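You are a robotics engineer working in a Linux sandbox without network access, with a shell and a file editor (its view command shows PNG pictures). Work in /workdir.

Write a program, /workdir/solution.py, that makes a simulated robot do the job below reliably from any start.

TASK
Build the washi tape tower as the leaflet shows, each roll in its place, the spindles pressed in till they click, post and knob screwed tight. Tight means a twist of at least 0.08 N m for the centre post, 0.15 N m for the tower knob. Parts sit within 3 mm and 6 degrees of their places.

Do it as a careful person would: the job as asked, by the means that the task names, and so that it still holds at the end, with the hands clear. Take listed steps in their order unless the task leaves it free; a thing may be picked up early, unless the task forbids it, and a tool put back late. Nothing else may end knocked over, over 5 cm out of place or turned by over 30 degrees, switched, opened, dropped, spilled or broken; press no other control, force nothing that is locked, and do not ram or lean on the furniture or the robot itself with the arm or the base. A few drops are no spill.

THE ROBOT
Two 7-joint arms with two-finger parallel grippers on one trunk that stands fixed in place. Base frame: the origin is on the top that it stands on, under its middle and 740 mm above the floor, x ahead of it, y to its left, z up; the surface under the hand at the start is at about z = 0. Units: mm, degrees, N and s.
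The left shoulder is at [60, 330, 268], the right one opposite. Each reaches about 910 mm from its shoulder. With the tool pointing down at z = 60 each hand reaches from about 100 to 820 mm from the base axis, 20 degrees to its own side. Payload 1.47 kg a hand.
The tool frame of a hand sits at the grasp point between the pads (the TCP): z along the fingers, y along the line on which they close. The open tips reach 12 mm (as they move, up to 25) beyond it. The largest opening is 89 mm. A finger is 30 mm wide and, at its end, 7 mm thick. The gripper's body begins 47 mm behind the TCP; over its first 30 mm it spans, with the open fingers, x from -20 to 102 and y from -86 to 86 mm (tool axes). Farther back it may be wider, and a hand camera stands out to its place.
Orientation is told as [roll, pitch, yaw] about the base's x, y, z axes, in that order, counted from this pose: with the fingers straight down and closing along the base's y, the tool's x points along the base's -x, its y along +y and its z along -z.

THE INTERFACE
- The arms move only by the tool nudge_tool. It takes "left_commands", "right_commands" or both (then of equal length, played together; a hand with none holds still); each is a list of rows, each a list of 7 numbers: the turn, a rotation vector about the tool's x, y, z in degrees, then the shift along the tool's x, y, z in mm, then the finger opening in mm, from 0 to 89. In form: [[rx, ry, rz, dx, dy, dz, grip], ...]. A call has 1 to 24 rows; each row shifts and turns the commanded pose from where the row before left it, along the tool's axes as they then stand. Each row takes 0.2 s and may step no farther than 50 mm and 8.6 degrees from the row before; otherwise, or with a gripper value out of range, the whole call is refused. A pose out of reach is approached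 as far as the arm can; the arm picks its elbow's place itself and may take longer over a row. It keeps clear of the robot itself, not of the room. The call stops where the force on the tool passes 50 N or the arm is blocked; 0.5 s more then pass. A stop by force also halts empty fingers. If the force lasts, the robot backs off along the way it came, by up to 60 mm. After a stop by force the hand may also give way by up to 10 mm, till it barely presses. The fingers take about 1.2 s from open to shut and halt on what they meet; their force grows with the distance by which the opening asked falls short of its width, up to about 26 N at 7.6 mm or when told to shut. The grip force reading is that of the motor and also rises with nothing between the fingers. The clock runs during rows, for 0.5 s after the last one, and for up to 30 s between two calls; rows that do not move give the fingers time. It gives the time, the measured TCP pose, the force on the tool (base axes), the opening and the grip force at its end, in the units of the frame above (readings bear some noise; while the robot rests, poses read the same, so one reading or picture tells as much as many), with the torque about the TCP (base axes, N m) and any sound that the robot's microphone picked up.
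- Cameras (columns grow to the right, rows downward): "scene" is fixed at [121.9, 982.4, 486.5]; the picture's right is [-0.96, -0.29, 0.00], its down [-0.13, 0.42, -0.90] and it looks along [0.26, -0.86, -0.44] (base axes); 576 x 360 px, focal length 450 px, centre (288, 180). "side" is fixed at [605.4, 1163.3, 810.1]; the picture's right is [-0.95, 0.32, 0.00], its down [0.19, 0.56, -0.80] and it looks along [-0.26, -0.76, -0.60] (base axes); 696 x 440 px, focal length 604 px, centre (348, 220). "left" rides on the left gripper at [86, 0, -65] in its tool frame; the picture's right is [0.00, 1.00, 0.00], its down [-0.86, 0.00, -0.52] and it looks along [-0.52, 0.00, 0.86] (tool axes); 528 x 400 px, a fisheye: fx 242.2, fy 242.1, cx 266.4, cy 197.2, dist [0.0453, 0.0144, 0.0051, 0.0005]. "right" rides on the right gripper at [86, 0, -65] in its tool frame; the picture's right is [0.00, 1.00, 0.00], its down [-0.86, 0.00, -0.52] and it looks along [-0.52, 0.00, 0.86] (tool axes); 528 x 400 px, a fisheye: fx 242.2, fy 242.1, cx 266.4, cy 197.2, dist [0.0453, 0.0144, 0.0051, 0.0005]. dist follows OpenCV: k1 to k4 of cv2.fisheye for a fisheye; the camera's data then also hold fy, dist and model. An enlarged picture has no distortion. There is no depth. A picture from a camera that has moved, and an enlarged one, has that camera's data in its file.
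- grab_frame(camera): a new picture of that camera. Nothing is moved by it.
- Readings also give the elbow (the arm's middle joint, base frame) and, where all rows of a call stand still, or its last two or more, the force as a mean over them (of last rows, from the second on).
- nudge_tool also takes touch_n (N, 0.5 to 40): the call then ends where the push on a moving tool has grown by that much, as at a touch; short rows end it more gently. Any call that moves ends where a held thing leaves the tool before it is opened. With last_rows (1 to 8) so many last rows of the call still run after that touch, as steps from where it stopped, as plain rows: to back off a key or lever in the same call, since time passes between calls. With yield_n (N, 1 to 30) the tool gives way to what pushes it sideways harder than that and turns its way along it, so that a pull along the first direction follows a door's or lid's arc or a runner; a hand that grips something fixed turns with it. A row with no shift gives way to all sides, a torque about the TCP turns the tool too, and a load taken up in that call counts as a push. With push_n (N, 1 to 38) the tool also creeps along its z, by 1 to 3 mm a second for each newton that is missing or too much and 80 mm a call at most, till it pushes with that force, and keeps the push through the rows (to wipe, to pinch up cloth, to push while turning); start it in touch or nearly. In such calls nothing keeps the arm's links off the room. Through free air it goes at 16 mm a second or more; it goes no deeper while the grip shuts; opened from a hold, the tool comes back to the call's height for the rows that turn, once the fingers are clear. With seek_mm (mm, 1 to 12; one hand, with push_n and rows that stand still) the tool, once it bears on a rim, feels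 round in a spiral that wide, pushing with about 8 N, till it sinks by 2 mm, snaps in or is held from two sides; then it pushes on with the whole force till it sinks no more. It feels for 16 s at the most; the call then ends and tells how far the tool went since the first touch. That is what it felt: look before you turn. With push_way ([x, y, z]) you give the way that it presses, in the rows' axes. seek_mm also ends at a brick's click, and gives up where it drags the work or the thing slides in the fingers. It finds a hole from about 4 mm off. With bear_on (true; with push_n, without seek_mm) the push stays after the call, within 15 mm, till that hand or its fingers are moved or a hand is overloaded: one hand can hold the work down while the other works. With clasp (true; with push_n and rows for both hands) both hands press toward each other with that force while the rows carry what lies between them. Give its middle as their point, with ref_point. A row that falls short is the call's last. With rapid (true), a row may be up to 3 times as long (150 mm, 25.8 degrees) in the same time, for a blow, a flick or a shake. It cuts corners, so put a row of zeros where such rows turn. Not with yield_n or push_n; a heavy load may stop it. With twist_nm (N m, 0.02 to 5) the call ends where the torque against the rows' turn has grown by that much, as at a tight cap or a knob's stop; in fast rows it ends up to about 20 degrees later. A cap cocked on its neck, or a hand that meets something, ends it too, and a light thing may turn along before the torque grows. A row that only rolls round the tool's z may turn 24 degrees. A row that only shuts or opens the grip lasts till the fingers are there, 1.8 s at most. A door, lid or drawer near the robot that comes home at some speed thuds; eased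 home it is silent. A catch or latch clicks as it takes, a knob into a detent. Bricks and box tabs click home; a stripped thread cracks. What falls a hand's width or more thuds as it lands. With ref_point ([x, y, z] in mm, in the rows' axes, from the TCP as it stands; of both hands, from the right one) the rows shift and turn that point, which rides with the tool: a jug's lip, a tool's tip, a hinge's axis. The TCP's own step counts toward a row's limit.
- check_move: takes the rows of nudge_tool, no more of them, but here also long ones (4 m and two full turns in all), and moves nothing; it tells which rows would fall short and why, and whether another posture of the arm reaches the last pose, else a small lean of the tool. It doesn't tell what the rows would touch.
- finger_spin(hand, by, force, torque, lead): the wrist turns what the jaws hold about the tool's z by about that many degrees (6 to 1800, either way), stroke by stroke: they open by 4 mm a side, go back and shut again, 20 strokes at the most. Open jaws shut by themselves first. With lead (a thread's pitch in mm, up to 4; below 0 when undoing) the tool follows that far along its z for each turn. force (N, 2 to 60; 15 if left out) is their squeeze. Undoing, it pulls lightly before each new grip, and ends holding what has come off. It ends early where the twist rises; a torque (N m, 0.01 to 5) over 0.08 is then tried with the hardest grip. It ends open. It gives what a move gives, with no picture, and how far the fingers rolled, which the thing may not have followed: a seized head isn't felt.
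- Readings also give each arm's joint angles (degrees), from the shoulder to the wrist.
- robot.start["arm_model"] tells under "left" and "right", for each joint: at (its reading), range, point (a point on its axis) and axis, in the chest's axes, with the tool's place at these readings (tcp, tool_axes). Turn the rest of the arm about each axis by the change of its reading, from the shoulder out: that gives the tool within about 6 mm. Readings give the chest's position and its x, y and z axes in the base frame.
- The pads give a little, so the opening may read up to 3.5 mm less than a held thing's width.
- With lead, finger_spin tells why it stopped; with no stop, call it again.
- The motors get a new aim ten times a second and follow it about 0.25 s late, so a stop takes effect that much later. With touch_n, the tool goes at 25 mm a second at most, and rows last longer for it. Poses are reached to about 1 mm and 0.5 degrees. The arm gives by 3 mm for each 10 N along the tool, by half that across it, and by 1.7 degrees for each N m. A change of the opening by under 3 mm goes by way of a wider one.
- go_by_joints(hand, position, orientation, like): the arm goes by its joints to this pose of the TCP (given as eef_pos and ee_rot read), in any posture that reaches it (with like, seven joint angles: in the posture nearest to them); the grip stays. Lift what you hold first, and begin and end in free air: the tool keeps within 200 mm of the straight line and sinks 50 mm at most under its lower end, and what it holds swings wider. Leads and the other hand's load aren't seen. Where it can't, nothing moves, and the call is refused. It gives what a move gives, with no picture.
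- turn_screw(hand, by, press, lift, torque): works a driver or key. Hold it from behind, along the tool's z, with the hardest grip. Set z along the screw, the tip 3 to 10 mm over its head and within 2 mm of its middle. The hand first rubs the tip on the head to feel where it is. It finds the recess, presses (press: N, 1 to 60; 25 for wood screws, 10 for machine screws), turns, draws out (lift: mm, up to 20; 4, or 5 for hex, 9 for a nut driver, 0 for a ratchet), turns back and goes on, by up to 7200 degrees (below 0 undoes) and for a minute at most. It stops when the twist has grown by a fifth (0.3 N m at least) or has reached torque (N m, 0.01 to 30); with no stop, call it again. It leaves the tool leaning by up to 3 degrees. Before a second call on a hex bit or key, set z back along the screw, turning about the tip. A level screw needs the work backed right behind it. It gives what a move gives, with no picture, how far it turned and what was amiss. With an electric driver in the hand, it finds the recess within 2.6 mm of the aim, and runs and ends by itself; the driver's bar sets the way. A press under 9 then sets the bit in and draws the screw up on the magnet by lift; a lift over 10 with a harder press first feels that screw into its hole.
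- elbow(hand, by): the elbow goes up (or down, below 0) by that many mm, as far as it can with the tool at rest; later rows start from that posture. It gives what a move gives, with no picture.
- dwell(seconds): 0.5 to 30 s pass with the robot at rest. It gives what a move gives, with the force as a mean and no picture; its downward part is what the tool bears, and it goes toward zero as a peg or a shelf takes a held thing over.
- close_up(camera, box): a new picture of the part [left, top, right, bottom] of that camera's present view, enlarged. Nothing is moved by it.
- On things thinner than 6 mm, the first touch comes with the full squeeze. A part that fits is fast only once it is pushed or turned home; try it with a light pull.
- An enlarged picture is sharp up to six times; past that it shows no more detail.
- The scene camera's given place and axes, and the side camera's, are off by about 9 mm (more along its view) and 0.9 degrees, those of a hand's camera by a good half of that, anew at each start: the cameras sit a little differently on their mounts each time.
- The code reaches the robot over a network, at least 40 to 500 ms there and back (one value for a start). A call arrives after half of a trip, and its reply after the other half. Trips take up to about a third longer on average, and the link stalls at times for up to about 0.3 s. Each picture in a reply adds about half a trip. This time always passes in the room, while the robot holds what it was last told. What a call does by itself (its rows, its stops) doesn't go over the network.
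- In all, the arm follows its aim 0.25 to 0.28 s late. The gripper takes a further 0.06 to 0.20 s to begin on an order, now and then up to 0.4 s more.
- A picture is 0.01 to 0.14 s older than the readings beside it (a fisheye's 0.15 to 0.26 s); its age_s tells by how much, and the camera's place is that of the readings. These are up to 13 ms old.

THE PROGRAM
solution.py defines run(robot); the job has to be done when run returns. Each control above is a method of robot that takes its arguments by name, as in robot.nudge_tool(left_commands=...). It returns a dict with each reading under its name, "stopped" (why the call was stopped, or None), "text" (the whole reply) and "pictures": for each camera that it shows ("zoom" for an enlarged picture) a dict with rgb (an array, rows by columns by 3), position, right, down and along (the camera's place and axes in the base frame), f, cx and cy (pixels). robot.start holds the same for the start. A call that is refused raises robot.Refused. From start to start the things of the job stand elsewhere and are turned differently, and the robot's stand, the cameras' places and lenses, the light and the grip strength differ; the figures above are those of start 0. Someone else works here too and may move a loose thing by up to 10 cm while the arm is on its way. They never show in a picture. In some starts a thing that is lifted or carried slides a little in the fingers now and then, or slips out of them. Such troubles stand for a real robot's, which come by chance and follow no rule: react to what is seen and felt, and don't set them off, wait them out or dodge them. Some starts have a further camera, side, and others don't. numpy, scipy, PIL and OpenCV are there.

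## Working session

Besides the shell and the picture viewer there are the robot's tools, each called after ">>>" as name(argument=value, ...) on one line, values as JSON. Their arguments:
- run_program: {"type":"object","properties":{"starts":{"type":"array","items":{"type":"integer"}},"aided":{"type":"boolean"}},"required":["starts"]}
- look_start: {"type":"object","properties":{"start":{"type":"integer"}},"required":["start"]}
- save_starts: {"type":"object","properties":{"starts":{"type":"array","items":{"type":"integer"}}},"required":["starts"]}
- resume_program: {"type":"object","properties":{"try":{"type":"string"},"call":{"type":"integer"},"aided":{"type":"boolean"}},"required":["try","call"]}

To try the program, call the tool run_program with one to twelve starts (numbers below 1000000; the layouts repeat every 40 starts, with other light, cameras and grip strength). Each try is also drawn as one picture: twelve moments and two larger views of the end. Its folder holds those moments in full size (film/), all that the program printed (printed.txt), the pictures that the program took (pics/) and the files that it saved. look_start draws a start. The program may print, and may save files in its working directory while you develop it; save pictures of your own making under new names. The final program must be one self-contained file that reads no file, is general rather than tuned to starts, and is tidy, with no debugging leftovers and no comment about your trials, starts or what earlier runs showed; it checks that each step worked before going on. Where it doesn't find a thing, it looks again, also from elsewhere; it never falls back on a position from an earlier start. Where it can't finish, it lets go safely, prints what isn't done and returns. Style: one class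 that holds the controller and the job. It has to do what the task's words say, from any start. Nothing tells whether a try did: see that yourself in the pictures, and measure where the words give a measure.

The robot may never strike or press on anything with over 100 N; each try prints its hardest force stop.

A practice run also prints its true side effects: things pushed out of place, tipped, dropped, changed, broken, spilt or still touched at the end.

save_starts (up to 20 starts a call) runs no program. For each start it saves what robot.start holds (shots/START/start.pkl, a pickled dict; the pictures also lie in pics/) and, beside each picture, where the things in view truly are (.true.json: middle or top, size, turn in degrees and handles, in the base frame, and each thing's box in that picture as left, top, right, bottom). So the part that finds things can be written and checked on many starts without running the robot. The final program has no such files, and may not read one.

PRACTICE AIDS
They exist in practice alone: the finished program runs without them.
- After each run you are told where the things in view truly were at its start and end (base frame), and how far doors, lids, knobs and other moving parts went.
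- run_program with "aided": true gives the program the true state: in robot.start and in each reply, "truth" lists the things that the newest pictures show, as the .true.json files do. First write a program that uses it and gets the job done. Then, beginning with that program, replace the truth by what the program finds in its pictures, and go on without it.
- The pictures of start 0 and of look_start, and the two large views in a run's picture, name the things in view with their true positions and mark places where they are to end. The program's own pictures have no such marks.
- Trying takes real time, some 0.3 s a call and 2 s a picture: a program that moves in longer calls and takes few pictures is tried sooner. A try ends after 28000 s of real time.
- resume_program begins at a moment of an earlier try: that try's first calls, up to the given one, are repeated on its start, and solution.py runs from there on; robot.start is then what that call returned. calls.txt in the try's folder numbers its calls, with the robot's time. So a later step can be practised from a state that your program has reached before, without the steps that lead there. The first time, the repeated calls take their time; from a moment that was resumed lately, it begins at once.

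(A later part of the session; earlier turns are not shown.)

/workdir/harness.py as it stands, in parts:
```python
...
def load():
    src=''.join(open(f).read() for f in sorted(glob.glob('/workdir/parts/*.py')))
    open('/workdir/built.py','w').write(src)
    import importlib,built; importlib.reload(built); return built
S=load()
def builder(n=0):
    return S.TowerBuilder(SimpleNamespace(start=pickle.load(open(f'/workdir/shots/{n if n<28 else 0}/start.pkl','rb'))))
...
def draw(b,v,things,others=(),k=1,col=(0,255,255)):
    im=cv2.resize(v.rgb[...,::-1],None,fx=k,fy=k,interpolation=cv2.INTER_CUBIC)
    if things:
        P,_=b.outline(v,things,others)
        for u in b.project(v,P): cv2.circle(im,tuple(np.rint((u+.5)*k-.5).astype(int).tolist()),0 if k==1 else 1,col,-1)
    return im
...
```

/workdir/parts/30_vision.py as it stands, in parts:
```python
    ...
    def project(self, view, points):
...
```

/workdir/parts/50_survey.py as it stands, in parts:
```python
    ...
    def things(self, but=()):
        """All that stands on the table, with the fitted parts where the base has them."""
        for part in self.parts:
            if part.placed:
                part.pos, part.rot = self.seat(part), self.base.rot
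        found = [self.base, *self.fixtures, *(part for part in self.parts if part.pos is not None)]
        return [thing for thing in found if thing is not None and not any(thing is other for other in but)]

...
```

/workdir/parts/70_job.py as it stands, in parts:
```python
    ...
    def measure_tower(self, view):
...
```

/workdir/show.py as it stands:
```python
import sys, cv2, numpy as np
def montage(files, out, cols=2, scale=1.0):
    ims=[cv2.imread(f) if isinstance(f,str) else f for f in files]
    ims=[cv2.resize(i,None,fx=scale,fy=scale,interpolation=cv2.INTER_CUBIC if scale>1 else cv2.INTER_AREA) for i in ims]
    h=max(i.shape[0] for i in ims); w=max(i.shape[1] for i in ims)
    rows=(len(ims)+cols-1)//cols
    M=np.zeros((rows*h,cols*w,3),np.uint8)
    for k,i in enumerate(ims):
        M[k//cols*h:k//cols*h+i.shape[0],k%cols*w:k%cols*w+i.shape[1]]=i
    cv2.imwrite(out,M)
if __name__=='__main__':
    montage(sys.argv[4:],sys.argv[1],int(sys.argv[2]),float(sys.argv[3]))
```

```bash
cd /workdir && cat > stats.py <<'E'
import sys,re,glob
for f in sys.argv[1:]:
    out=[];cur=None;n=0
    for l in open(f):
        w=l.split()
        if w[1]=='plan': cur=w[2][:5]+':'+l.split(' lean')[0].split()[-1][0]+l.split('lean ')[1].split('.')[0]; n=0
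        if w[1]=='contact': n+=1
        if w[1]=='seated' and not cur.startswith(tuple('brown green red: cream teal orang black blue yello purpl pink'.split())): out.append(f'{cur}={n}')
        if w[1]=='TROUBLE': out.append(f'!{n}')
    print(f.split('/')[1],' '.join(out))
E
python3 stats.py runs/01[79]*/log.txt; grep -E "contact|seated|plan knob|put down" runs/019_start3/log.txt | awk '$1>820' | cut -c1-60 | sed 's/ 9.000//' | awk '{printf "%s | ", $0} NR%4==0{print ""}'
cat >> harness.py <<'E'
def kept(run):
    f=open(f'/workdir/runs/{run}/kept.pkl','rb'); out=[]
    while True:
        try: k=pickle.load(f)
        except EOFError: break
        for v in k['views']:
            if v.rgb.ndim<3: v.rgb=cv2.imdecode(v.rgb,1)
        out.append(k)
    return out
def restore(k,n=0):
    import copy
    b=builder(n); k=copy.deepcopy({a:c for a,c in k.items() if a!='views'})
    b.base,b.parts,b.sockets,b.fixtures=k['base'],k['parts'],k['sockets'],k['fixtures']
    for h in b.arms: b.arms[h].mount=k['mount'][h]
    b.log=lambda *a:None; b.keep=lambda *a:None
    return b
E
python3 - <<'E'
from harness import *
K=kept('019_start3'); ims=[]
for k in K:
    if k['tag'] in('contact','present') and int(k['time']) in (820,832,840):
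        b=restore(k); v=k['views'][0]; print(k['time'],v.rgb.shape,k['mount'])
        ims.append(draw(b,v,k['things']+[b.parts[-2]]))
        if len(ims)==2: ims.append(v.rgb[...,::-1])
cv2.imwrite('v/a.png',np.hstack([cv2.resize(i,(640,640)) for i in ims[:3]]))
E
```

```text
017_start0 centr:l0=0 spind:l0=0 spind:l0=0 spind:l0=0 !0 !0 plate:l0=0 knob:l0=0 !0
017_start2 centr:l0=0 spind:l0=1 spind:l0=0 spind:l0=0 !0 plate:l15=0 knob:l0=1
017_start3 centr:l0=0 spind:l0=0 spind:l0=0 spind:r0=0 plate:l0=0 knob:r0=1 !1
017_start4 centr:l0=0 spind:l0=0 spind:r0=1 spind:l0=1 plate:l0=0 knob:l0=6
019_start2 centr:l0=0 !0 spind:l0=1 spind:l0=0 spind:l0=3 plate:l15=0 knob:l0=6 !6 !6 !6 !6
019_start3 centr:l0=0 spind:l0=1 spind:l0=0 spind:r0=0 plate:l0=0 !14 !28 !0 !14 !0 !14 !0 !14 !0 knob:l0=2 !2
832 contact [0.48 0.18 9.02] | 840 contact [-0.02 0.28 9.03] | 849 contact [0.41 -0.37 8.86] | 858 contact [-0.04 0.62 8.87] | 
867 contact [-0.06 -0.06 9.09] | 876 contact [0.17 0.09 8.89] | 884 contact [-0.71 0.29 8.90] | 893 contact [0.45 -0.27 8.91] | 
902 contact [1.03 1.37 9.21] | 911 contact [-0.50 -0.88 8.67] | 920 contact [1.89 0.16 8.86] | 928 contact [-0.79 1.44 8.95] | 
937 contact [0.69 -1.15 9.02] | 946 contact [0.82 1.39 9.05] | 966 contact [0.87 0.39 8.70] | 974 contact [0.41 0.81 8.91] | 
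983 contact [1.05 0.64 9.16] | 992 contact [0.49 0.50 8.97] | 1001 contact [-0.42 -0.19 8.80] | 1010 contact [0.36 0.07 8.83] | 
1019 contact [-0.10 1.33 8.90] | 1028 contact [0.73 -0.12 8.82] | 1036 contact [-0.22 0.98 8.63] | 1046 contact [-0.22 -0.34 8.77] | 
1054 contact [1.23 0.15 8.91] | 1065 contact [-0.59 0.35 8.48] | 1074 contact [0.65 -0.63 8.84] | 1082 contact [0.84 1.77 8.77] | 
1100 put down knob [0.03 -0.31 1.66] [-0.00 -0.00 1.00] | 1110 plan knob left lean 0.000 heading -60.000 21.827 | 1160 plan knob left lean 0.000 heading -60.000 17.487 | 1215 contact [0.73 -1.66 9.50] | 
1226 contact [-0.20 -0.68 9.26] | 1234 contact [0.33 -0.33 9.17] | 1245 contact [0.77 0.35 9.21] | 1256 contact [4.25 -6.56 22.79] | 
1268 contact [1.09 -0.77 22.12] | 1278 contact [-1.15 0.60 21.60] | 1287 contact [0.44 -1.62 22.12] | 1297 contact [0.90 0.62 21.65] | 
1308 contact [-0.24 -2.08 21.94] | 1318 contact [1.28 -0.49 21.92] | 1329 contact [-0.19 0.62 21.49] | 1340 contact [0.36 -1.35 21.76] | 
1350 contact [0.58 1.29 21.43] | 1385 put down knob [1.16 -0.08 14.22] [0.00 -0.00 1.00] | 1390 plan knob left lean 0.000 heading -60.000 21.831 | 1418 plan knob left lean 0.000 heading -60.000 21.832 | 
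1468 contact [0.58 0.01 8.10] | 1476 contact [0.05 -0.23 8.14] | 1483 contact [0.72 0.06 8.20] | 1492 contact [0.73 0.37 8.25] | 
1500 contact [-0.05 -0.05 8.06] | 1509 contact [5.89 -6.00 23.25] | 1520 contact [-0.02 0.00 22.23] | 1529 contact [0.36 -0.81 22.18] | 
1536 contact [1.18 0.97 22.27] | 1544 contact [-0.04 -1.23 22.59] | 1553 contact [1.57 -0.53 22.38] | 1562 contact [-0.83 1.35 21.22] | 
1569 contact [0.40 -1.45 22.18] | 1578 contact [0.62 0.67 22.23] | 1610 put down knob [1.58 -0.04 14.38] [0.00 -0.00 1.00] | 1616 plan knob left lean 0.000 heading -60.000 21.832 | 
1646 plan knob left lean 0.000 heading -60.000 21.832 | 1692 contact [0.75 -0.65 13.13] | 1700 contact [0.23 -0.33 13.26] | 1709 contact [0.49 -0.15 13.34] | 
1718 contact [0.06 0.81 13.11] | 1725 contact [-0.74 -1.16 13.42] | 1733 contact [0.11 -0.32 13.07] | 1740 contact [0.61 -0.17 13.48] | 
1749 contact [0.78 -0.03 13.15] | 1756 contact [0.39 0.59 13.40] | 1765 contact [-1.27 -0.76 13.24] | 1773 contact [1.25 0.78 13.00] | 
1780 contact [-1.33 0.73 13.23] | 1788 contact [0.65 -1.66 13.32] | 1797 contact [0.22 1.55 13.06] | 1824 put down knob [0.41 -0.42 3.64] [-0.00 0.00 1.00] | 
1829 plan knob left lean 0.000 heading -60.000 21.828 | 1876 plan knob left lean 0.000 heading -60.000 21.907 | 1921 contact [0.09 -0.72 9.04] | 1930 contact [-0.14 0.05 8.45] | 
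1952 seated [-0.61 0.30 6.04]  | 820.0 (528, 528, 3) {'left': array([ 2.75545597,  1.52458975, -2.30312675,  0.03917405, -0.42590759,
       -0.33132883]), 'right': array([ 3.11443682, -5.01858969,  3.56449278, -0.15026881,  0.05948515,
        0.09510988])}
840.4 (528, 528, 3) {'left': array([ 2.75545597,  1.52458975, -2.30312675,  0.03917405, -0.42590759,
       -0.33132883]), 'right': array([ 3.11443682, -5.01858969,  3.56449278, -0.15026881,  0.05948515,
        0.09510988])}
```

View /workdir/v/a.png

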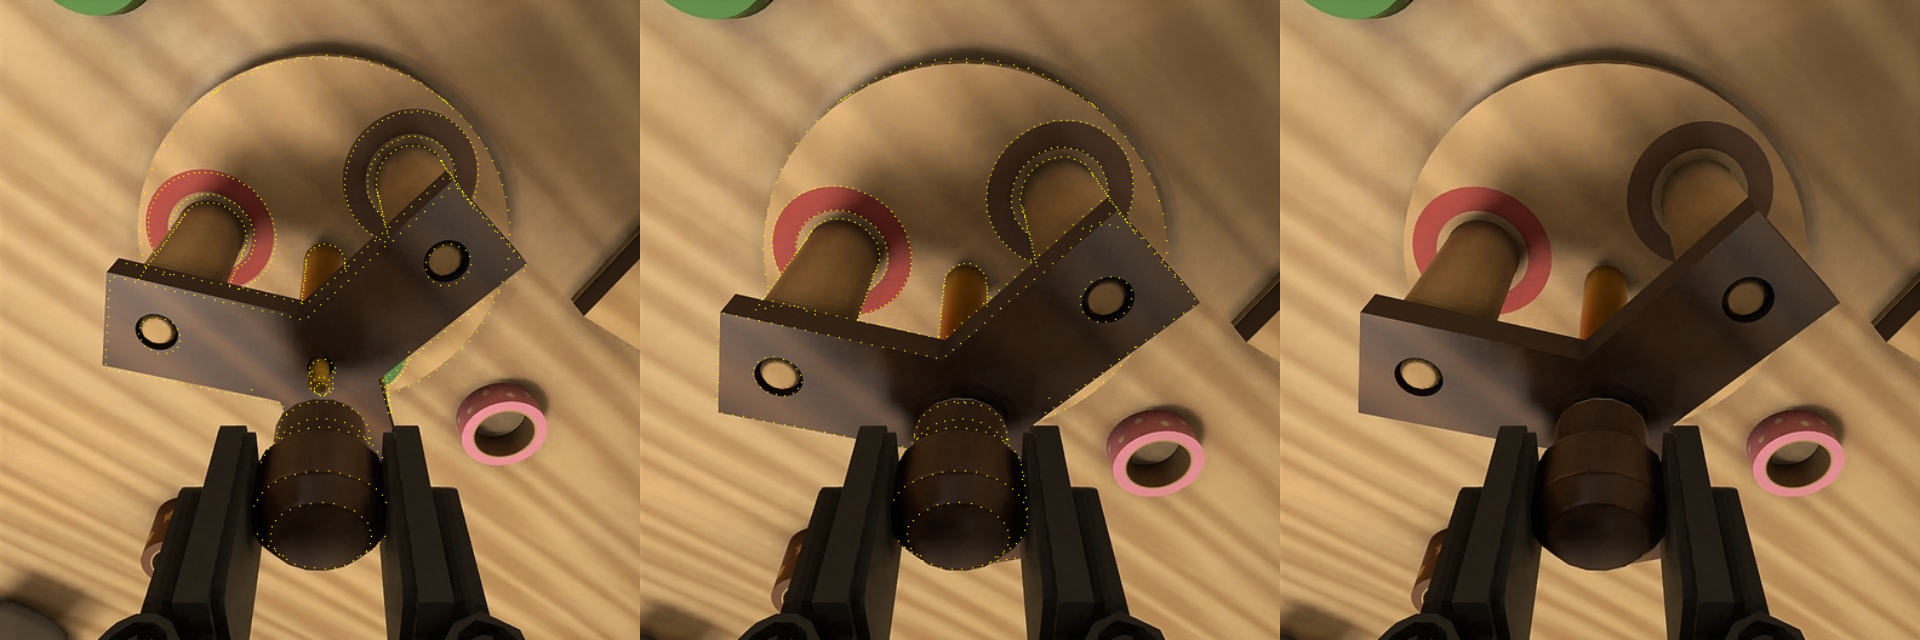

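```bash
cd /workdir && for r in 017_start0 017_start2 017_start3 017_start4 019_start2 019_start3; do echo "== $r"; awk '/plan knob/{k=1} k' runs/$r/log.txt | grep -E "contact|seated" | tail -8 | cut -d' ' -f2-5 | tr '\n' '|'; echo; done; awk '$1>=1245 && $1<=1268' runs/019_start3/log.txt | grep try;  awk '$1>=1500 && $1<=1509' runs/019_start3/log.txt | grep try; awk '$1>=1926 && $1<=1953' runs/019_start3/log.txt | cut -c1-90
python3 - <<'E'
from harness import *
ims=[]
for run in ['017_start0','017_start4','019_start2','019_start3']:
    K=kept(run)
    k=[k for k in K if k['tag']=='present' and k['things'][0].kind=='knob'][0]
    b=restore(k); v=k['views'][0]
    b.measure_tower(v); b.things()
    post=b.parts[0]
    c=b.project(v,(post.pos+80*S.UP)[None])[0].astype(int)
    im=draw(b,v,[post,k['things'][0]],[b.parts[-2]],k=5)
    ims.append(im[(c[1]-35)*5:(c[1]+55)*5,(c[0]-40)*5:(c[0]+40)*5])
cv2.imwrite('v/a.png',np.hstack(ims))
E
```

```text
== 017_start0
seated [-0.33 0.54 5.58]|
== 017_start2
contact [1.85 0.76 8.46]|seated [-1.02 -1.16 6.16]|
== 017_start3
contact [-0.04 -0.73 8.36]|seated [-0.86 -0.05 5.95]|
== 017_start4
contact [0.25 0.10 8.66]|contact [0.31 -0.20 8.88]|contact [0.05 -0.01 8.67]|contact [0.31 0.86 8.58]|contact [0.96 -1.03 8.95]|contact [0.01 0.81 8.27]|seated [-0.74 0.67 5.67]|
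== 019_start2
contact [0.28 -0.38 8.70]|contact [0.36 -0.06 9.10]|contact [0.04 0.29 8.75]|contact [0.55 0.61 8.75]|contact [-0.56 -0.13 8.24]|contact [0.13 0.04 8.68]|seated [-1.37 -0.06 5.78]|
== 019_start3
contact [-1.27 -0.76 13.24]|contact [1.25 0.78 13.00]|contact [-1.33 0.73 13.23]|contact [0.65 -1.66 13.32]|contact [0.22 1.55 13.06]|contact [0.09 -0.72 9.04]|contact [-0.14 0.05 8.45]|seated [-0.61 0.30 6.04]|
1245      try [0.14 -0.28 -0.00] [-0.01 -0.11 -0.00] 0.381
1245      try [0.32 -0.29 -0.17] [-0.02 -0.04 0.00] 0.381
1245      try [8.65 -0.21 -12.55] [-0.01 -1.62 -0.00] 0.412
1256      try [-0.45 0.10 -0.00] [0.02 0.13 0.00] 0.375
1256      try [-2.04 -0.27 2.94] [-0.04 1.30 -0.00] 0.376
1256      try [8.18 -0.01 -12.92] [0.00 -1.66 -0.00] 0.420
1268      try [0.30 0.23 0.01] [0.01 0.20 -0.00] 0.409
1268      try [0.28 0.20 0.34] [0.02 0.99 0.00] 0.417
1268      try [-6.95 0.08 6.98] [0.00 6.49 0.00] 0.364
1500      try [-0.27 -0.10 -0.00] [0.01 0.04 0.00] 0.376
1500      try [0.75 0.07 -1.37] [0.03 0.07 -0.00] 0.390
1500      try [9.39 -0.07 -14.04] [0.02 -1.19 -0.00] 0.406
1509      try [-0.15 -0.18 -0.00] [-0.02 0.09 0.00] 0.360
1509      try [0.61 -0.01 -1.24] [0.01 -0.26 -0.00] 0.376
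1509      try [9.60 -0.23 -14.02] [0.02 -1.01 -0.00] 0.407
1927       [-0.21 0.58 4.31] [0.46 0.27 -0.31]
1928       [0.33 -0.07 3.01] [0.63 -0.10 0.33]
1930       [0.05 0.22 2.42] [-0.58 1.14 2.79]
1930   tower [384.40 6.93 -0.04] [0.26 0.20 -0.02] -5.083 q 0.658
1930      try [0.02 -0.07 0.01] [-0.02 0.19 -0.00] 0.515
1930      try [0.11 -0.05 0.19] [-0.01 1.09 -0.00] 0.523
1930      try [0.08 -0.04 0.23] [-0.02 1.12 -0.00] 0.528
1930 contact [-0.14 0.05 8.45] 9.000
1934       [-0.40 0.60 5.31] [0.15 0.42 -0.21]
1936       [0.70 0.40 4.01] [0.41 0.26 -0.04]
1937       [-0.20 0.50 2.71] [0.34 0.35 0.08]
1939       [-0.59 -0.01 0.21] [-1.06 2.23 0.74]
1939      press [384.80 7.20 132.00] [-1.06 2.23 0.74] 
1941      press [385.00 7.40 131.90] [-1.86 2.98 2.37] 
1942      press [385.10 7.30 131.80] [-1.70 2.69 2.18] 
1944      press [385.10 7.30 131.80] [-1.37 2.58 1.97] 
1946      press [384.60 7.80 131.80] [0.08 -1.10 1.57] 
1947      press [384.70 7.60 131.80] [-1.24 0.64 6.52] 
1949      press [384.60 7.70 131.80] [0.21 -0.95 1.34] 
1951      press [384.70 7.60 131.80] [-0.90 0.85 3.18] 
1951      press [384.70 7.60 131.80] [-0.90 0.85 3.18] 
1952      press [384.70 7.60 131.80] [0.26 -0.09 0.61] 
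1952 seated [-0.61 0.30 6.04] 
```

View /workdir/v/a.png

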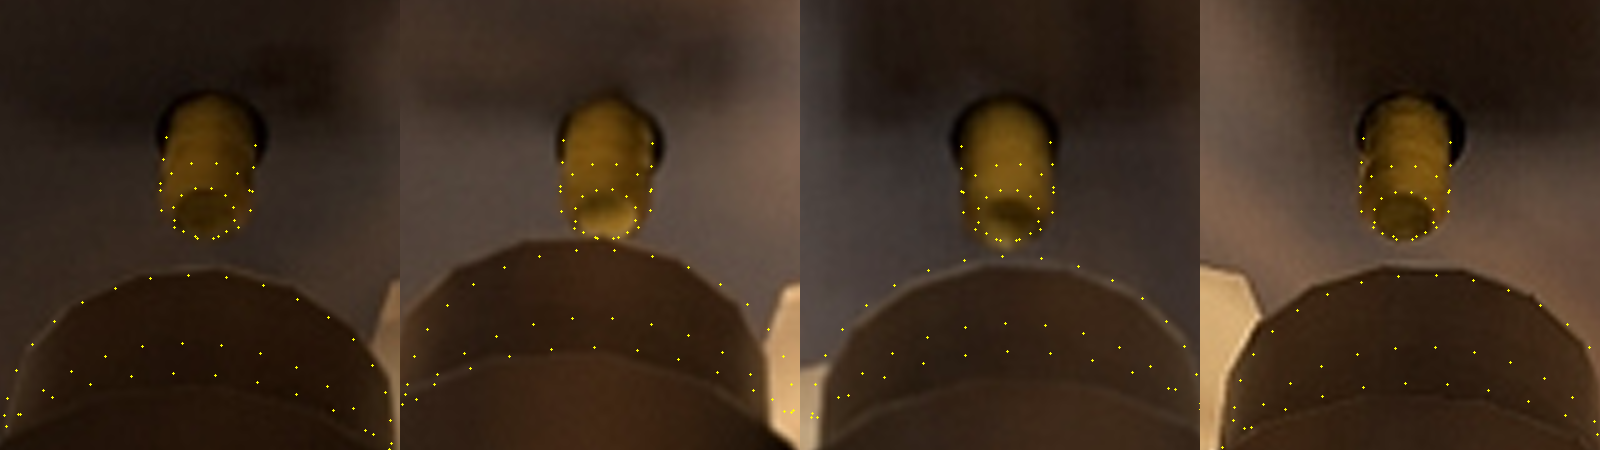

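```bash
cd /workdir; ls; wc -l parts/*; cat mk.py; cat parts/10_head.py parts/20_motion.py
```

```text
built.py
cal0.py
cal_start0.pkl
exp1.py
exp2.py
exp_survey.py
harness.py
kin.py
lib0.py
meas.py
meas2.py
meas3.py
meas4.py
mk.py
parts
parts_v1
pics
runs
shots
show.py
solution.py
start0
stats.py
t1.py
t2.py
t3.py
t4.py
t5.py
t6.py
v
   73 parts/10_head.py
  259 parts/20_motion.py
  237 parts/30_vision.py
  105 parts/40_scan.py
  186 parts/50_survey.py
  126 parts/60_plan.py
  399 parts/70_job.py
   62 parts/90_debug.py
 1447 total
"""mk.py [run_dir call [code]] : builds solution.py, optionally resuming from a checkpoint"""
import sys,glob,pickle,base64
src=''.join(open(f).read() for f in sorted(glob.glob('/workdir/parts/*.py')))
if len(sys.argv)>2:
    f=open(f'/workdir/runs/{sys.argv[1]}/states.pkl','rb'); got=None
    while True:
        try: n,blob=pickle.load(f)
        except EOFError: break
        if n==int(sys.argv[2]): got=blob
    assert got
    code=sys.argv[3] if len(sys.argv)>3 else ''
    if code.endswith('.py'): code=open(code).read()
    src=src.replace('RESUME = None',f'RESUME = ({sys.argv[2]}, {base64.b64encode(got)!r}, {code!r})')
open('/workdir/solution.py','w').write(src)
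compile(src,'solution.py','exec'); print(len(src))
"""Builds the washi tape tower of the leaflet.

The hand cameras are calibrated on the coloured rings of the base. Every part is then found
by matching its outline to the pictures, measured again in the fingers, and set in by touch.
Lengths are in mm and angles in degrees, in the robot's base frame unless told otherwise.
"""
from types import SimpleNamespace

import cv2
import numpy as np
from scipy.ndimage import median_filter, minimum_filter1d
from scipy.spatial.transform import Rotation

UP = np.array([0.0, 0.0, 1.0])
TOOL_DOWN = np.diag([-1.0, 1.0, -1.0])
CAMERA_AT = np.array([86.0, 0.0, -65.0])
CAMERA_AXES = np.array([[0.0, 1.0, 0.0], [-0.856, 0.0, -0.517], [-0.517, 0.0, 0.856]]).T
LYING = np.array([[0.0, 0.0, 1.0], [0.0, 1.0, 0.0], [-1.0, 0.0, 0.0]])
WRIST = 247.0
OPEN = 89.0

# The map of the table: its cell size and the x and y of its cells.
CELL = 2.0
MAP_X, MAP_Y = np.arange(-40.0, 760.0, CELL), np.arange(-640.0, 1000.0, CELL)

# The leaflet's rolls in its order: colour, ring and the height of the roll's foot.
ROLLS = [
    ("brown", "brown", 15), ("green", "green", 15), ("red", "red", 15),
    ("cream", "brown", 45), ("teal", "green", 30), ("orange", "red", 30),
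    ("black", "brown", 60), ("blue", "green", 45), ("yellow", "red", 45),
    ("purple", "green", 60), ("pink", "red", 60),
]

# Colours against the table, as logarithms: brightness, red to green, yellow to blue.
COLOURS = {
    "red": (-0.36, 0.42, 0.11), "orange": (-0.18, 0.20, 0.33), "yellow": (-0.04, -0.03, 0.32),
    "pink": (0.07, 0.13, -0.21), "green": (-0.30, -0.32, -0.02), "teal": (-0.22, -0.47, -0.40),
    "blue": (-0.27, -0.22, -0.60), "purple": (-0.20, 0.06, -0.49), "brown": (-0.41, 0.09, 0.03),
    "cream": (0.19, -0.11, -0.18), "black": (-0.60, -0.04, -0.14), "spindle": (-0.50, 0.10, 0.21),
    "post": (-0.46, 0.20, 0.55), "knob": (-0.62, 0.09, 0.03), "plate": (-0.42, 0.02, -0.13),
}

# For each kind of part: its width in the fingers, the height of the finger tips over its
# foot, and the height in the tower at which its foot meets the hole or pin that takes it.
HANDLING = {
    "post": (15.7, 33.0, 25.0), "spindle": (26.0, 45.0, 15.0), "roll": (42.0, 4.0, 89.0),
    "wide roll": (42.0, 12.0, 89.0), "plate": (30.0, 2.0, 99.0), "knob": (27.5, 11.0, 99.0),
}

# The leans of the hand that are tried for a part, in this order.
LEANS = (0.0, 15.0, -15.0, 25.0, -25.0, 33.0)
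# The twist in N m at which a part is tight, and the load in N that keeps the base from turning.
TIGHT = {"post": (0.08, 5.5), "knob": (0.15, 7.0)}

# The turned parts as (radius, height), from the foot up.
PROFILES = {
    "base": [(74, 0), (74, 15), (3, 15), (3, 25)],
    "post": [(7.85, 0), (7.85, 66), (3, 66), (3, 82.5), (2, 84)],
    "spindle": [(13, 0.5), (13, 72), (11.4, 75), (5, 75), (5, 81), (3.8, 83)],
    "roll": [(21, 0), (21, 15), (16.5, 15), (15, 15)],
    "wide roll": [(21, 0), (21, 30), (16.5, 30), (15, 30)],
    "knob": [(11, 0), (11, 6), (9.5, 8.5), (13.8, 12), (13.8, 24), (9.8, 28)],
}
# Circles on which a part shows its colour.
SKINS = {
    "post": [(7.85, 25), (7.85, 40), (7.85, 55)],
    "spindle": [(13, 25), (13, 45), (13, 65)],
    "roll": [(18.8, 0), (18.8, 15)],
    "wide roll": [(18.8, 0), (18.8, 30)],
    "knob": [(5, 28), (12, 26), (13.8, 18)],
}
RING_CIRCLES = [(24.9, 15.45), (16.5, 15.45), (13.3, 15.0)]
SOCKETS = 46.0 * np.array([[1.0, 0.0, 0.0], [-0.5, 0.866, 0.0], [-0.5, -0.866, 0.0]])


class TowerBuilder:
    """The controller of the two arms and the job that they do."""

    def __init__(self, robot):
        self.robot = robot
        self.state = robot.start
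        self.arms = {}
        for hand, side in (("left", 1), ("right", -1)):
            model = robot.start["arm_model"][hand]
            self.arms[hand] = SimpleNamespace(
                model=model, side=side, shoulder=np.array([*model["point"][0][:2], 0.0]),
                aim=self.pose(hand), grip=OPEN, lens=self.view(hand, robot.start["pictures"][hand]),
                mount=np.zeros(6), calibrated=False, parked=False)
        self.chest = np.array(robot.start["chest position"], float)
        self.hand, self.heard = "left", ""
        self.leaflet, self.boards, self.bare = 495.0, None, None
        self.base, self.base_lost, self.sockets = None, False, {}
        self.parts = [self.part("post", "post", "centre post", None, 15.0)]
        self.parts += [self.part("spindle", "spindle", f"spindle in the {ring} ring", ring, 6.0)
                       for ring in ("brown", "green", "red")]
        self.parts += [self.part("wide roll" if colour == "brown" else "roll", colour, f"{colour} roll", ring, height)
                       for colour, ring, height in ROLLS]
        self.parts += [self.part("plate", "plate", "plate", None, 81.0), self.part("knob", "knob", "knob", None, 90.0)]
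        self.shapes = self.make_shapes()
        self.fixtures = [self.thing("column", arm.shoulder) for arm in self.arms.values()]
        self.fixtures.append(self.thing("column", np.zeros(3)))

    # ------------------------------------------------------------------ geometry

    @staticmethod
    def turn(vector):
        """The rotation matrix of a rotation vector."""
        return cv2.Rodrigues(np.radians(np.asarray(vector, float)))[0]

    @staticmethod
    def turn_vector(matrix):
        return Rotation.from_matrix(matrix).as_rotvec(degrees=True)

    @staticmethod
    def ray(angle):
        """Level unit vectors for headings."""
        angle = np.radians(angle)
        return np.stack([np.cos(angle), np.sin(angle), np.zeros_like(angle)], -1)

    @staticmethod
    def heading(vector):
        return np.degrees(np.arctan2(vector[1], vector[0]))

    @staticmethod
    def wrap(angle):
        return (angle + 180.0) % 360.0 - 180.0

    @staticmethod
    def flat(vector):
        """The level length of vectors."""
        return np.linalg.norm(np.asarray(vector)[..., :2], axis=-1)

    @staticmethod
    def at_height(point, z):
        return np.array([point[0], point[1], z], float)

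    def tool(self, heading, lean=0.0):
        """Tool axes with the camera's side towards heading; the wrist leans over to that side."""
        return self.turn(UP * (heading + 180.0)) @ TOOL_DOWN @ self.turn([0.0, -lean, 0.0])

    # ------------------------------------------------------------------ arm model

    def forward(self, hand, joints):
        """The tool's pose and the joints' axes and points at these joint angles."""
        model = self.arms[hand].model
        rot, shift, axes, points = np.eye(3), self.chest, [], []
        for axis, point, angle in zip(model["axis"], model["point"], joints - model["at"]):
            axes.append(rot @ axis)
            points.append(rot @ point + shift)
            step = self.turn(np.array(axis) * angle)
            shift, rot = shift + rot @ (point - step @ point), rot @ step
        return (rot @ model["tcp"] + shift, rot @ np.array(model["tool_axes"]).T,
                np.array(axes), np.array(points))

    def posture(self, hand, pos, rot):
        """Joint angles with the elbow upright for a tool pose, or None if it is out of reach."""
        arm = self.arms[hand]
        low, high = np.array(arm.model["range"]).T + np.array([[4.0], [-4.0]])
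        azimuth, roll, _ = self.wrist_angles(hand, pos, rot)
        joints = np.array([-arm.side * azimuth, 0.0, 0.0, 130.0, 0.0, 50.0, arm.side * roll])
        for _ in range(25):
            now, now_rot, axes, points = self.forward(hand, joints)
            error = np.r_[pos - now, 3.5 * self.turn_vector(rot @ now_rot.T)]
            if np.linalg.norm(error) < 1.0:
                return joints
            jacobian = np.vstack([np.cross(axes, now - points).T, 200.0 * axes.T])
            jacobian[:, 2] = 0.0
            step = jacobian.T @ np.linalg.solve(jacobian @ jacobian.T + 50.0 * np.eye(6), error)
            joints = np.clip(joints + np.clip(np.degrees(step), -25.0, 25.0), low, high)
        return None

    def wrist_angles(self, hand, pos, rot):
        """The arm's azimuth, and the tool's roll and swing from the vertical relative to it."""
        azimuth = self.heading(pos - WRIST * rot[:, 2] - self.arms[hand].shoulder)
        swing = np.cross(-UP, rot[:, 2])
        angle = np.degrees(np.arctan2(np.linalg.norm(swing), -rot[2, 2]))
        swing *= angle / max(np.linalg.norm(swing), 1e-9)
        roll = self.wrap(self.heading(self.turn(-swing) @ rot[:, 0]) - azimuth)
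        return azimuth, roll, swing

    # ------------------------------------------------------------------ motion

    @staticmethod
    def other(hand):
        return "right" if hand == "left" else "left"

    def pose(self, hand):
        rot = Rotation.from_euler("xyz", self.state[hand + "_ee_rot"], degrees=True).as_matrix()
        return np.array(self.state[hand + "_eef_pos"], float), rot @ TOOL_DOWN

    def force(self, hand):
        return np.array(self.state.get(hand + "_mean force", self.state[hand + "_force"]), float)

    def gap(self, hand):
        return self.state[hand + "_finger_gap"]

    def note(self, reply):
        self.state = reply
        self.heard += str(reply.get("heard", ""))
        return reply["stopped"]

    def follow(self, hand, poses, step=40.0, spin=20.0, rest=1, **guard):
        """Leads the tool through poses in straight rows. Returns why it stopped early, or None."""
        arm = self.arms[hand]
        rows, ends = [], []
        pos, rot = arm.aim
        for next_pos, next_rot in poses:
            turn = self.turn_vector(rot.T @ next_rot)
            rolls = np.linalg.norm(turn[:2]) < 1e-3 and np.linalg.norm(next_pos - pos) < 1e-3
            count = max(np.linalg.norm(next_pos - pos) / step,
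                        np.linalg.norm(turn) / (spin if rolls else min(spin, 8.4)), 1e-6)
            count = int(np.ceil(count - 1e-9))
            shift = (next_pos - pos) / count
            for _ in range(count):
                rows.append([*(turn / count), *(rot.T @ shift), arm.grip])
                pos, rot = pos + shift, rot @ self.turn(turn / count)
                ends.append((pos, rot))
        rows += [[0.0] * 6 + [arm.grip]] * rest
        ends += [(pos, rot)] * rest
        for first in range(0, len(rows), 24):
            batch = [[float(value) for value in row] for row in rows[first:first + 24]]
            stopped = self.note(self.robot.nudge_tool(**{hand + "_commands": batch}, **guard))
            if stopped:
                now, now_rot = self.pose(hand)
                arm.aim = (now, arm.aim[1] if np.allclose(arm.aim[1], rot) else now_rot)
                return stopped
            arm.aim = ends[first + len(batch) - 1]
        return None

    def shift(self, hand, by, **options):
        pos, rot = self.arms[hand].aim
        return self.follow(hand, [(pos + by, rot)], **options)

    def arrive(self, hand, poses, **options):
        """Follows poses through free air and makes sure that the tool ends at the last one."""
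        pos, rot = poses[-1]
        for _ in range(4):
            stopped = self.follow(hand, poses, **options)
            if stopped:
                raise RuntimeError(f"the {hand} arm was stopped: {stopped}")
            now, now_rot = self.pose(hand)
            miss, skew = np.linalg.norm(now - pos), np.linalg.norm(self.turn_vector(now_rot.T @ rot))
            if miss < 2.0 and skew < 0.7:
                return
            self.arms[hand].aim, poses = (now, now_rot), [(pos, rot)]
            if miss > 25.0 or skew > 15.0:
                break
        raise RuntimeError(f"the {hand} arm does not reach {pos.round()}")

    def set_grip(self, hand, opening):
        self.arms[hand].grip = float(opening)
        self.follow(hand, [], rest=2)

    def jump(self, hand, pos, rot):
        """Goes by the joints into the posture with the elbow upright."""
        like = self.posture(hand, pos, rot)
        angles = Rotation.from_matrix(rot @ TOOL_DOWN).as_euler("xyz", degrees=True)
        options = {} if like is None else {"like": like.tolist()}
        try:
            stopped = self.note(self.robot.go_by_joints(
                hand=hand, position=pos.tolist(), orientation=angles.tolist(), **options))
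        except self.robot.Refused:
            return False
        self.arms[hand].aim = self.pose(hand) if stopped else (pos, rot)
        return not stopped

    def keep_back(self, pos, rot):
        """The nearest pose at which the hand and its load stay in front of the leaning leaflets."""
        corners = np.array([[112, 15, -65], [112, -15, -65], [-55, 0, -82], [0, 92, -44], [0, -92, -44],
                            [60, 0, 40], [-60, 0, 40], [0, 45, 70], [0, -45, 70], [0, 0, -WRIST]])
        beyond = ((pos + corners @ rot.T) @ [1.0, 0.0, -0.55]).max() - self.leaflet + 15.0
        return pos - [max(beyond, pos[0] - self.leaflet - 30.0, 0.0), 0.0, 0.0], rot

    def route(self, hand, start, goal):
        """Poses from start to goal that sweep round the shoulder within the wrist's range."""
        shoulder = self.arms[hand].shoulder
        ends = []
        for pos, rot in (start, goal):
            _, roll, swing = self.wrist_angles(hand, pos, rot)
            ends.append(np.r_[self.heading(pos - shoulder), self.flat(pos - shoulder), pos[2], roll, swing])
        change = ends[1] - ends[0]
        turns = abs(change[0]) + abs(change[3]) + np.linalg.norm(change[4:])
        length = np.linalg.norm([np.radians(change[0]) * max(ends[0][1], ends[1][1]), *change[1:3]])
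        count = int(max(length / 36.0, turns / 7.5)) + 1
        poses = []
        for share in np.arange(1, count) / count:
            azimuth, radius, z, roll, *swing = ends[0] + share * change
            radius = max(radius, min(300.0, radius + 4.0 * abs(change[0]) * share * (1 - share)))
            pos = self.at_height(shoulder + radius * self.ray(azimuth), z)
            swing = self.turn(swing)
            azimuth = self.heading(pos + WRIST * swing @ UP - shoulder)
            poses.append(self.keep_back(pos, swing @ self.tool(azimuth + roll)))
        return poses + [goal]

    def way_to(self, hand, pos, rot, height):
        """Poses that rise, cross the table in front of the leaflets and come down at a pose."""
        ends = []
        for end_pos, end_rot in (self.arms[hand].aim, (pos, rot)):
            high = self.at_height(end_pos, max(end_pos[2], height))
            ends.append([(high, end_rot), self.keep_back(high, end_rot)])
        return ends[0] + self.route(hand, ends[0][1], ends[1][1]) + [ends[1][0], (pos, rot)]

    def travel(self, hand, pos, rot, height=190.0):
        """Goes to a pose over the top of all things, with the other arm out of the way."""
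        self.park(self.other(hand))
        self.arms[hand].parked, self.hand = False, hand
        self.arrive(hand, self.way_to(hand, pos, rot, height))

    def reachable(self, hand, pos, rot):
        """Asks the robot whether the way to a pose is open to the arm."""
        self.park(self.other(hand))
        poses = self.way_to(hand, pos, rot, 190.0)
        poses = poses[:2] + poses[2:-3][::len(poses) // 19 + 1] + poses[-3:]
        rows = [[*map(float, self.turn_vector(rot0.T @ rot1)), *map(float, rot0.T @ (pos1 - pos0)), 60.0]
                for (pos0, rot0), (pos1, rot1) in zip([self.arms[hand].aim] + poses, poses)]
        text = self.robot.check_move(**{hand + "_commands": rows})["text"]
        if "every row is in reach" not in text: self.log("check", hand, pos, text[:300])
        return "every row is in reach" in text

    def park(self, hand):
        """Takes an arm up and to its own side, with the elbow upright."""
        arm = self.arms[hand]
        if arm.parked:
            return
        pos, rot = arm.aim
        near = arm.shoulder + 330.0 * self.ray(self.heading(pos - arm.shoulder)) + 330.0 * UP
        self.follow(hand, [(self.at_height(pos, max(pos[2], 260.0)), rot), (near, rot)])
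        place = arm.shoulder + 320.0 * self.ray(50.0 * arm.side) + 330.0 * UP, self.tool(50.0 * arm.side)
        if not self.jump(hand, *place):
            self.arrive(hand, self.way_to(hand, *place, 330.0))
        arm.parked = True
```

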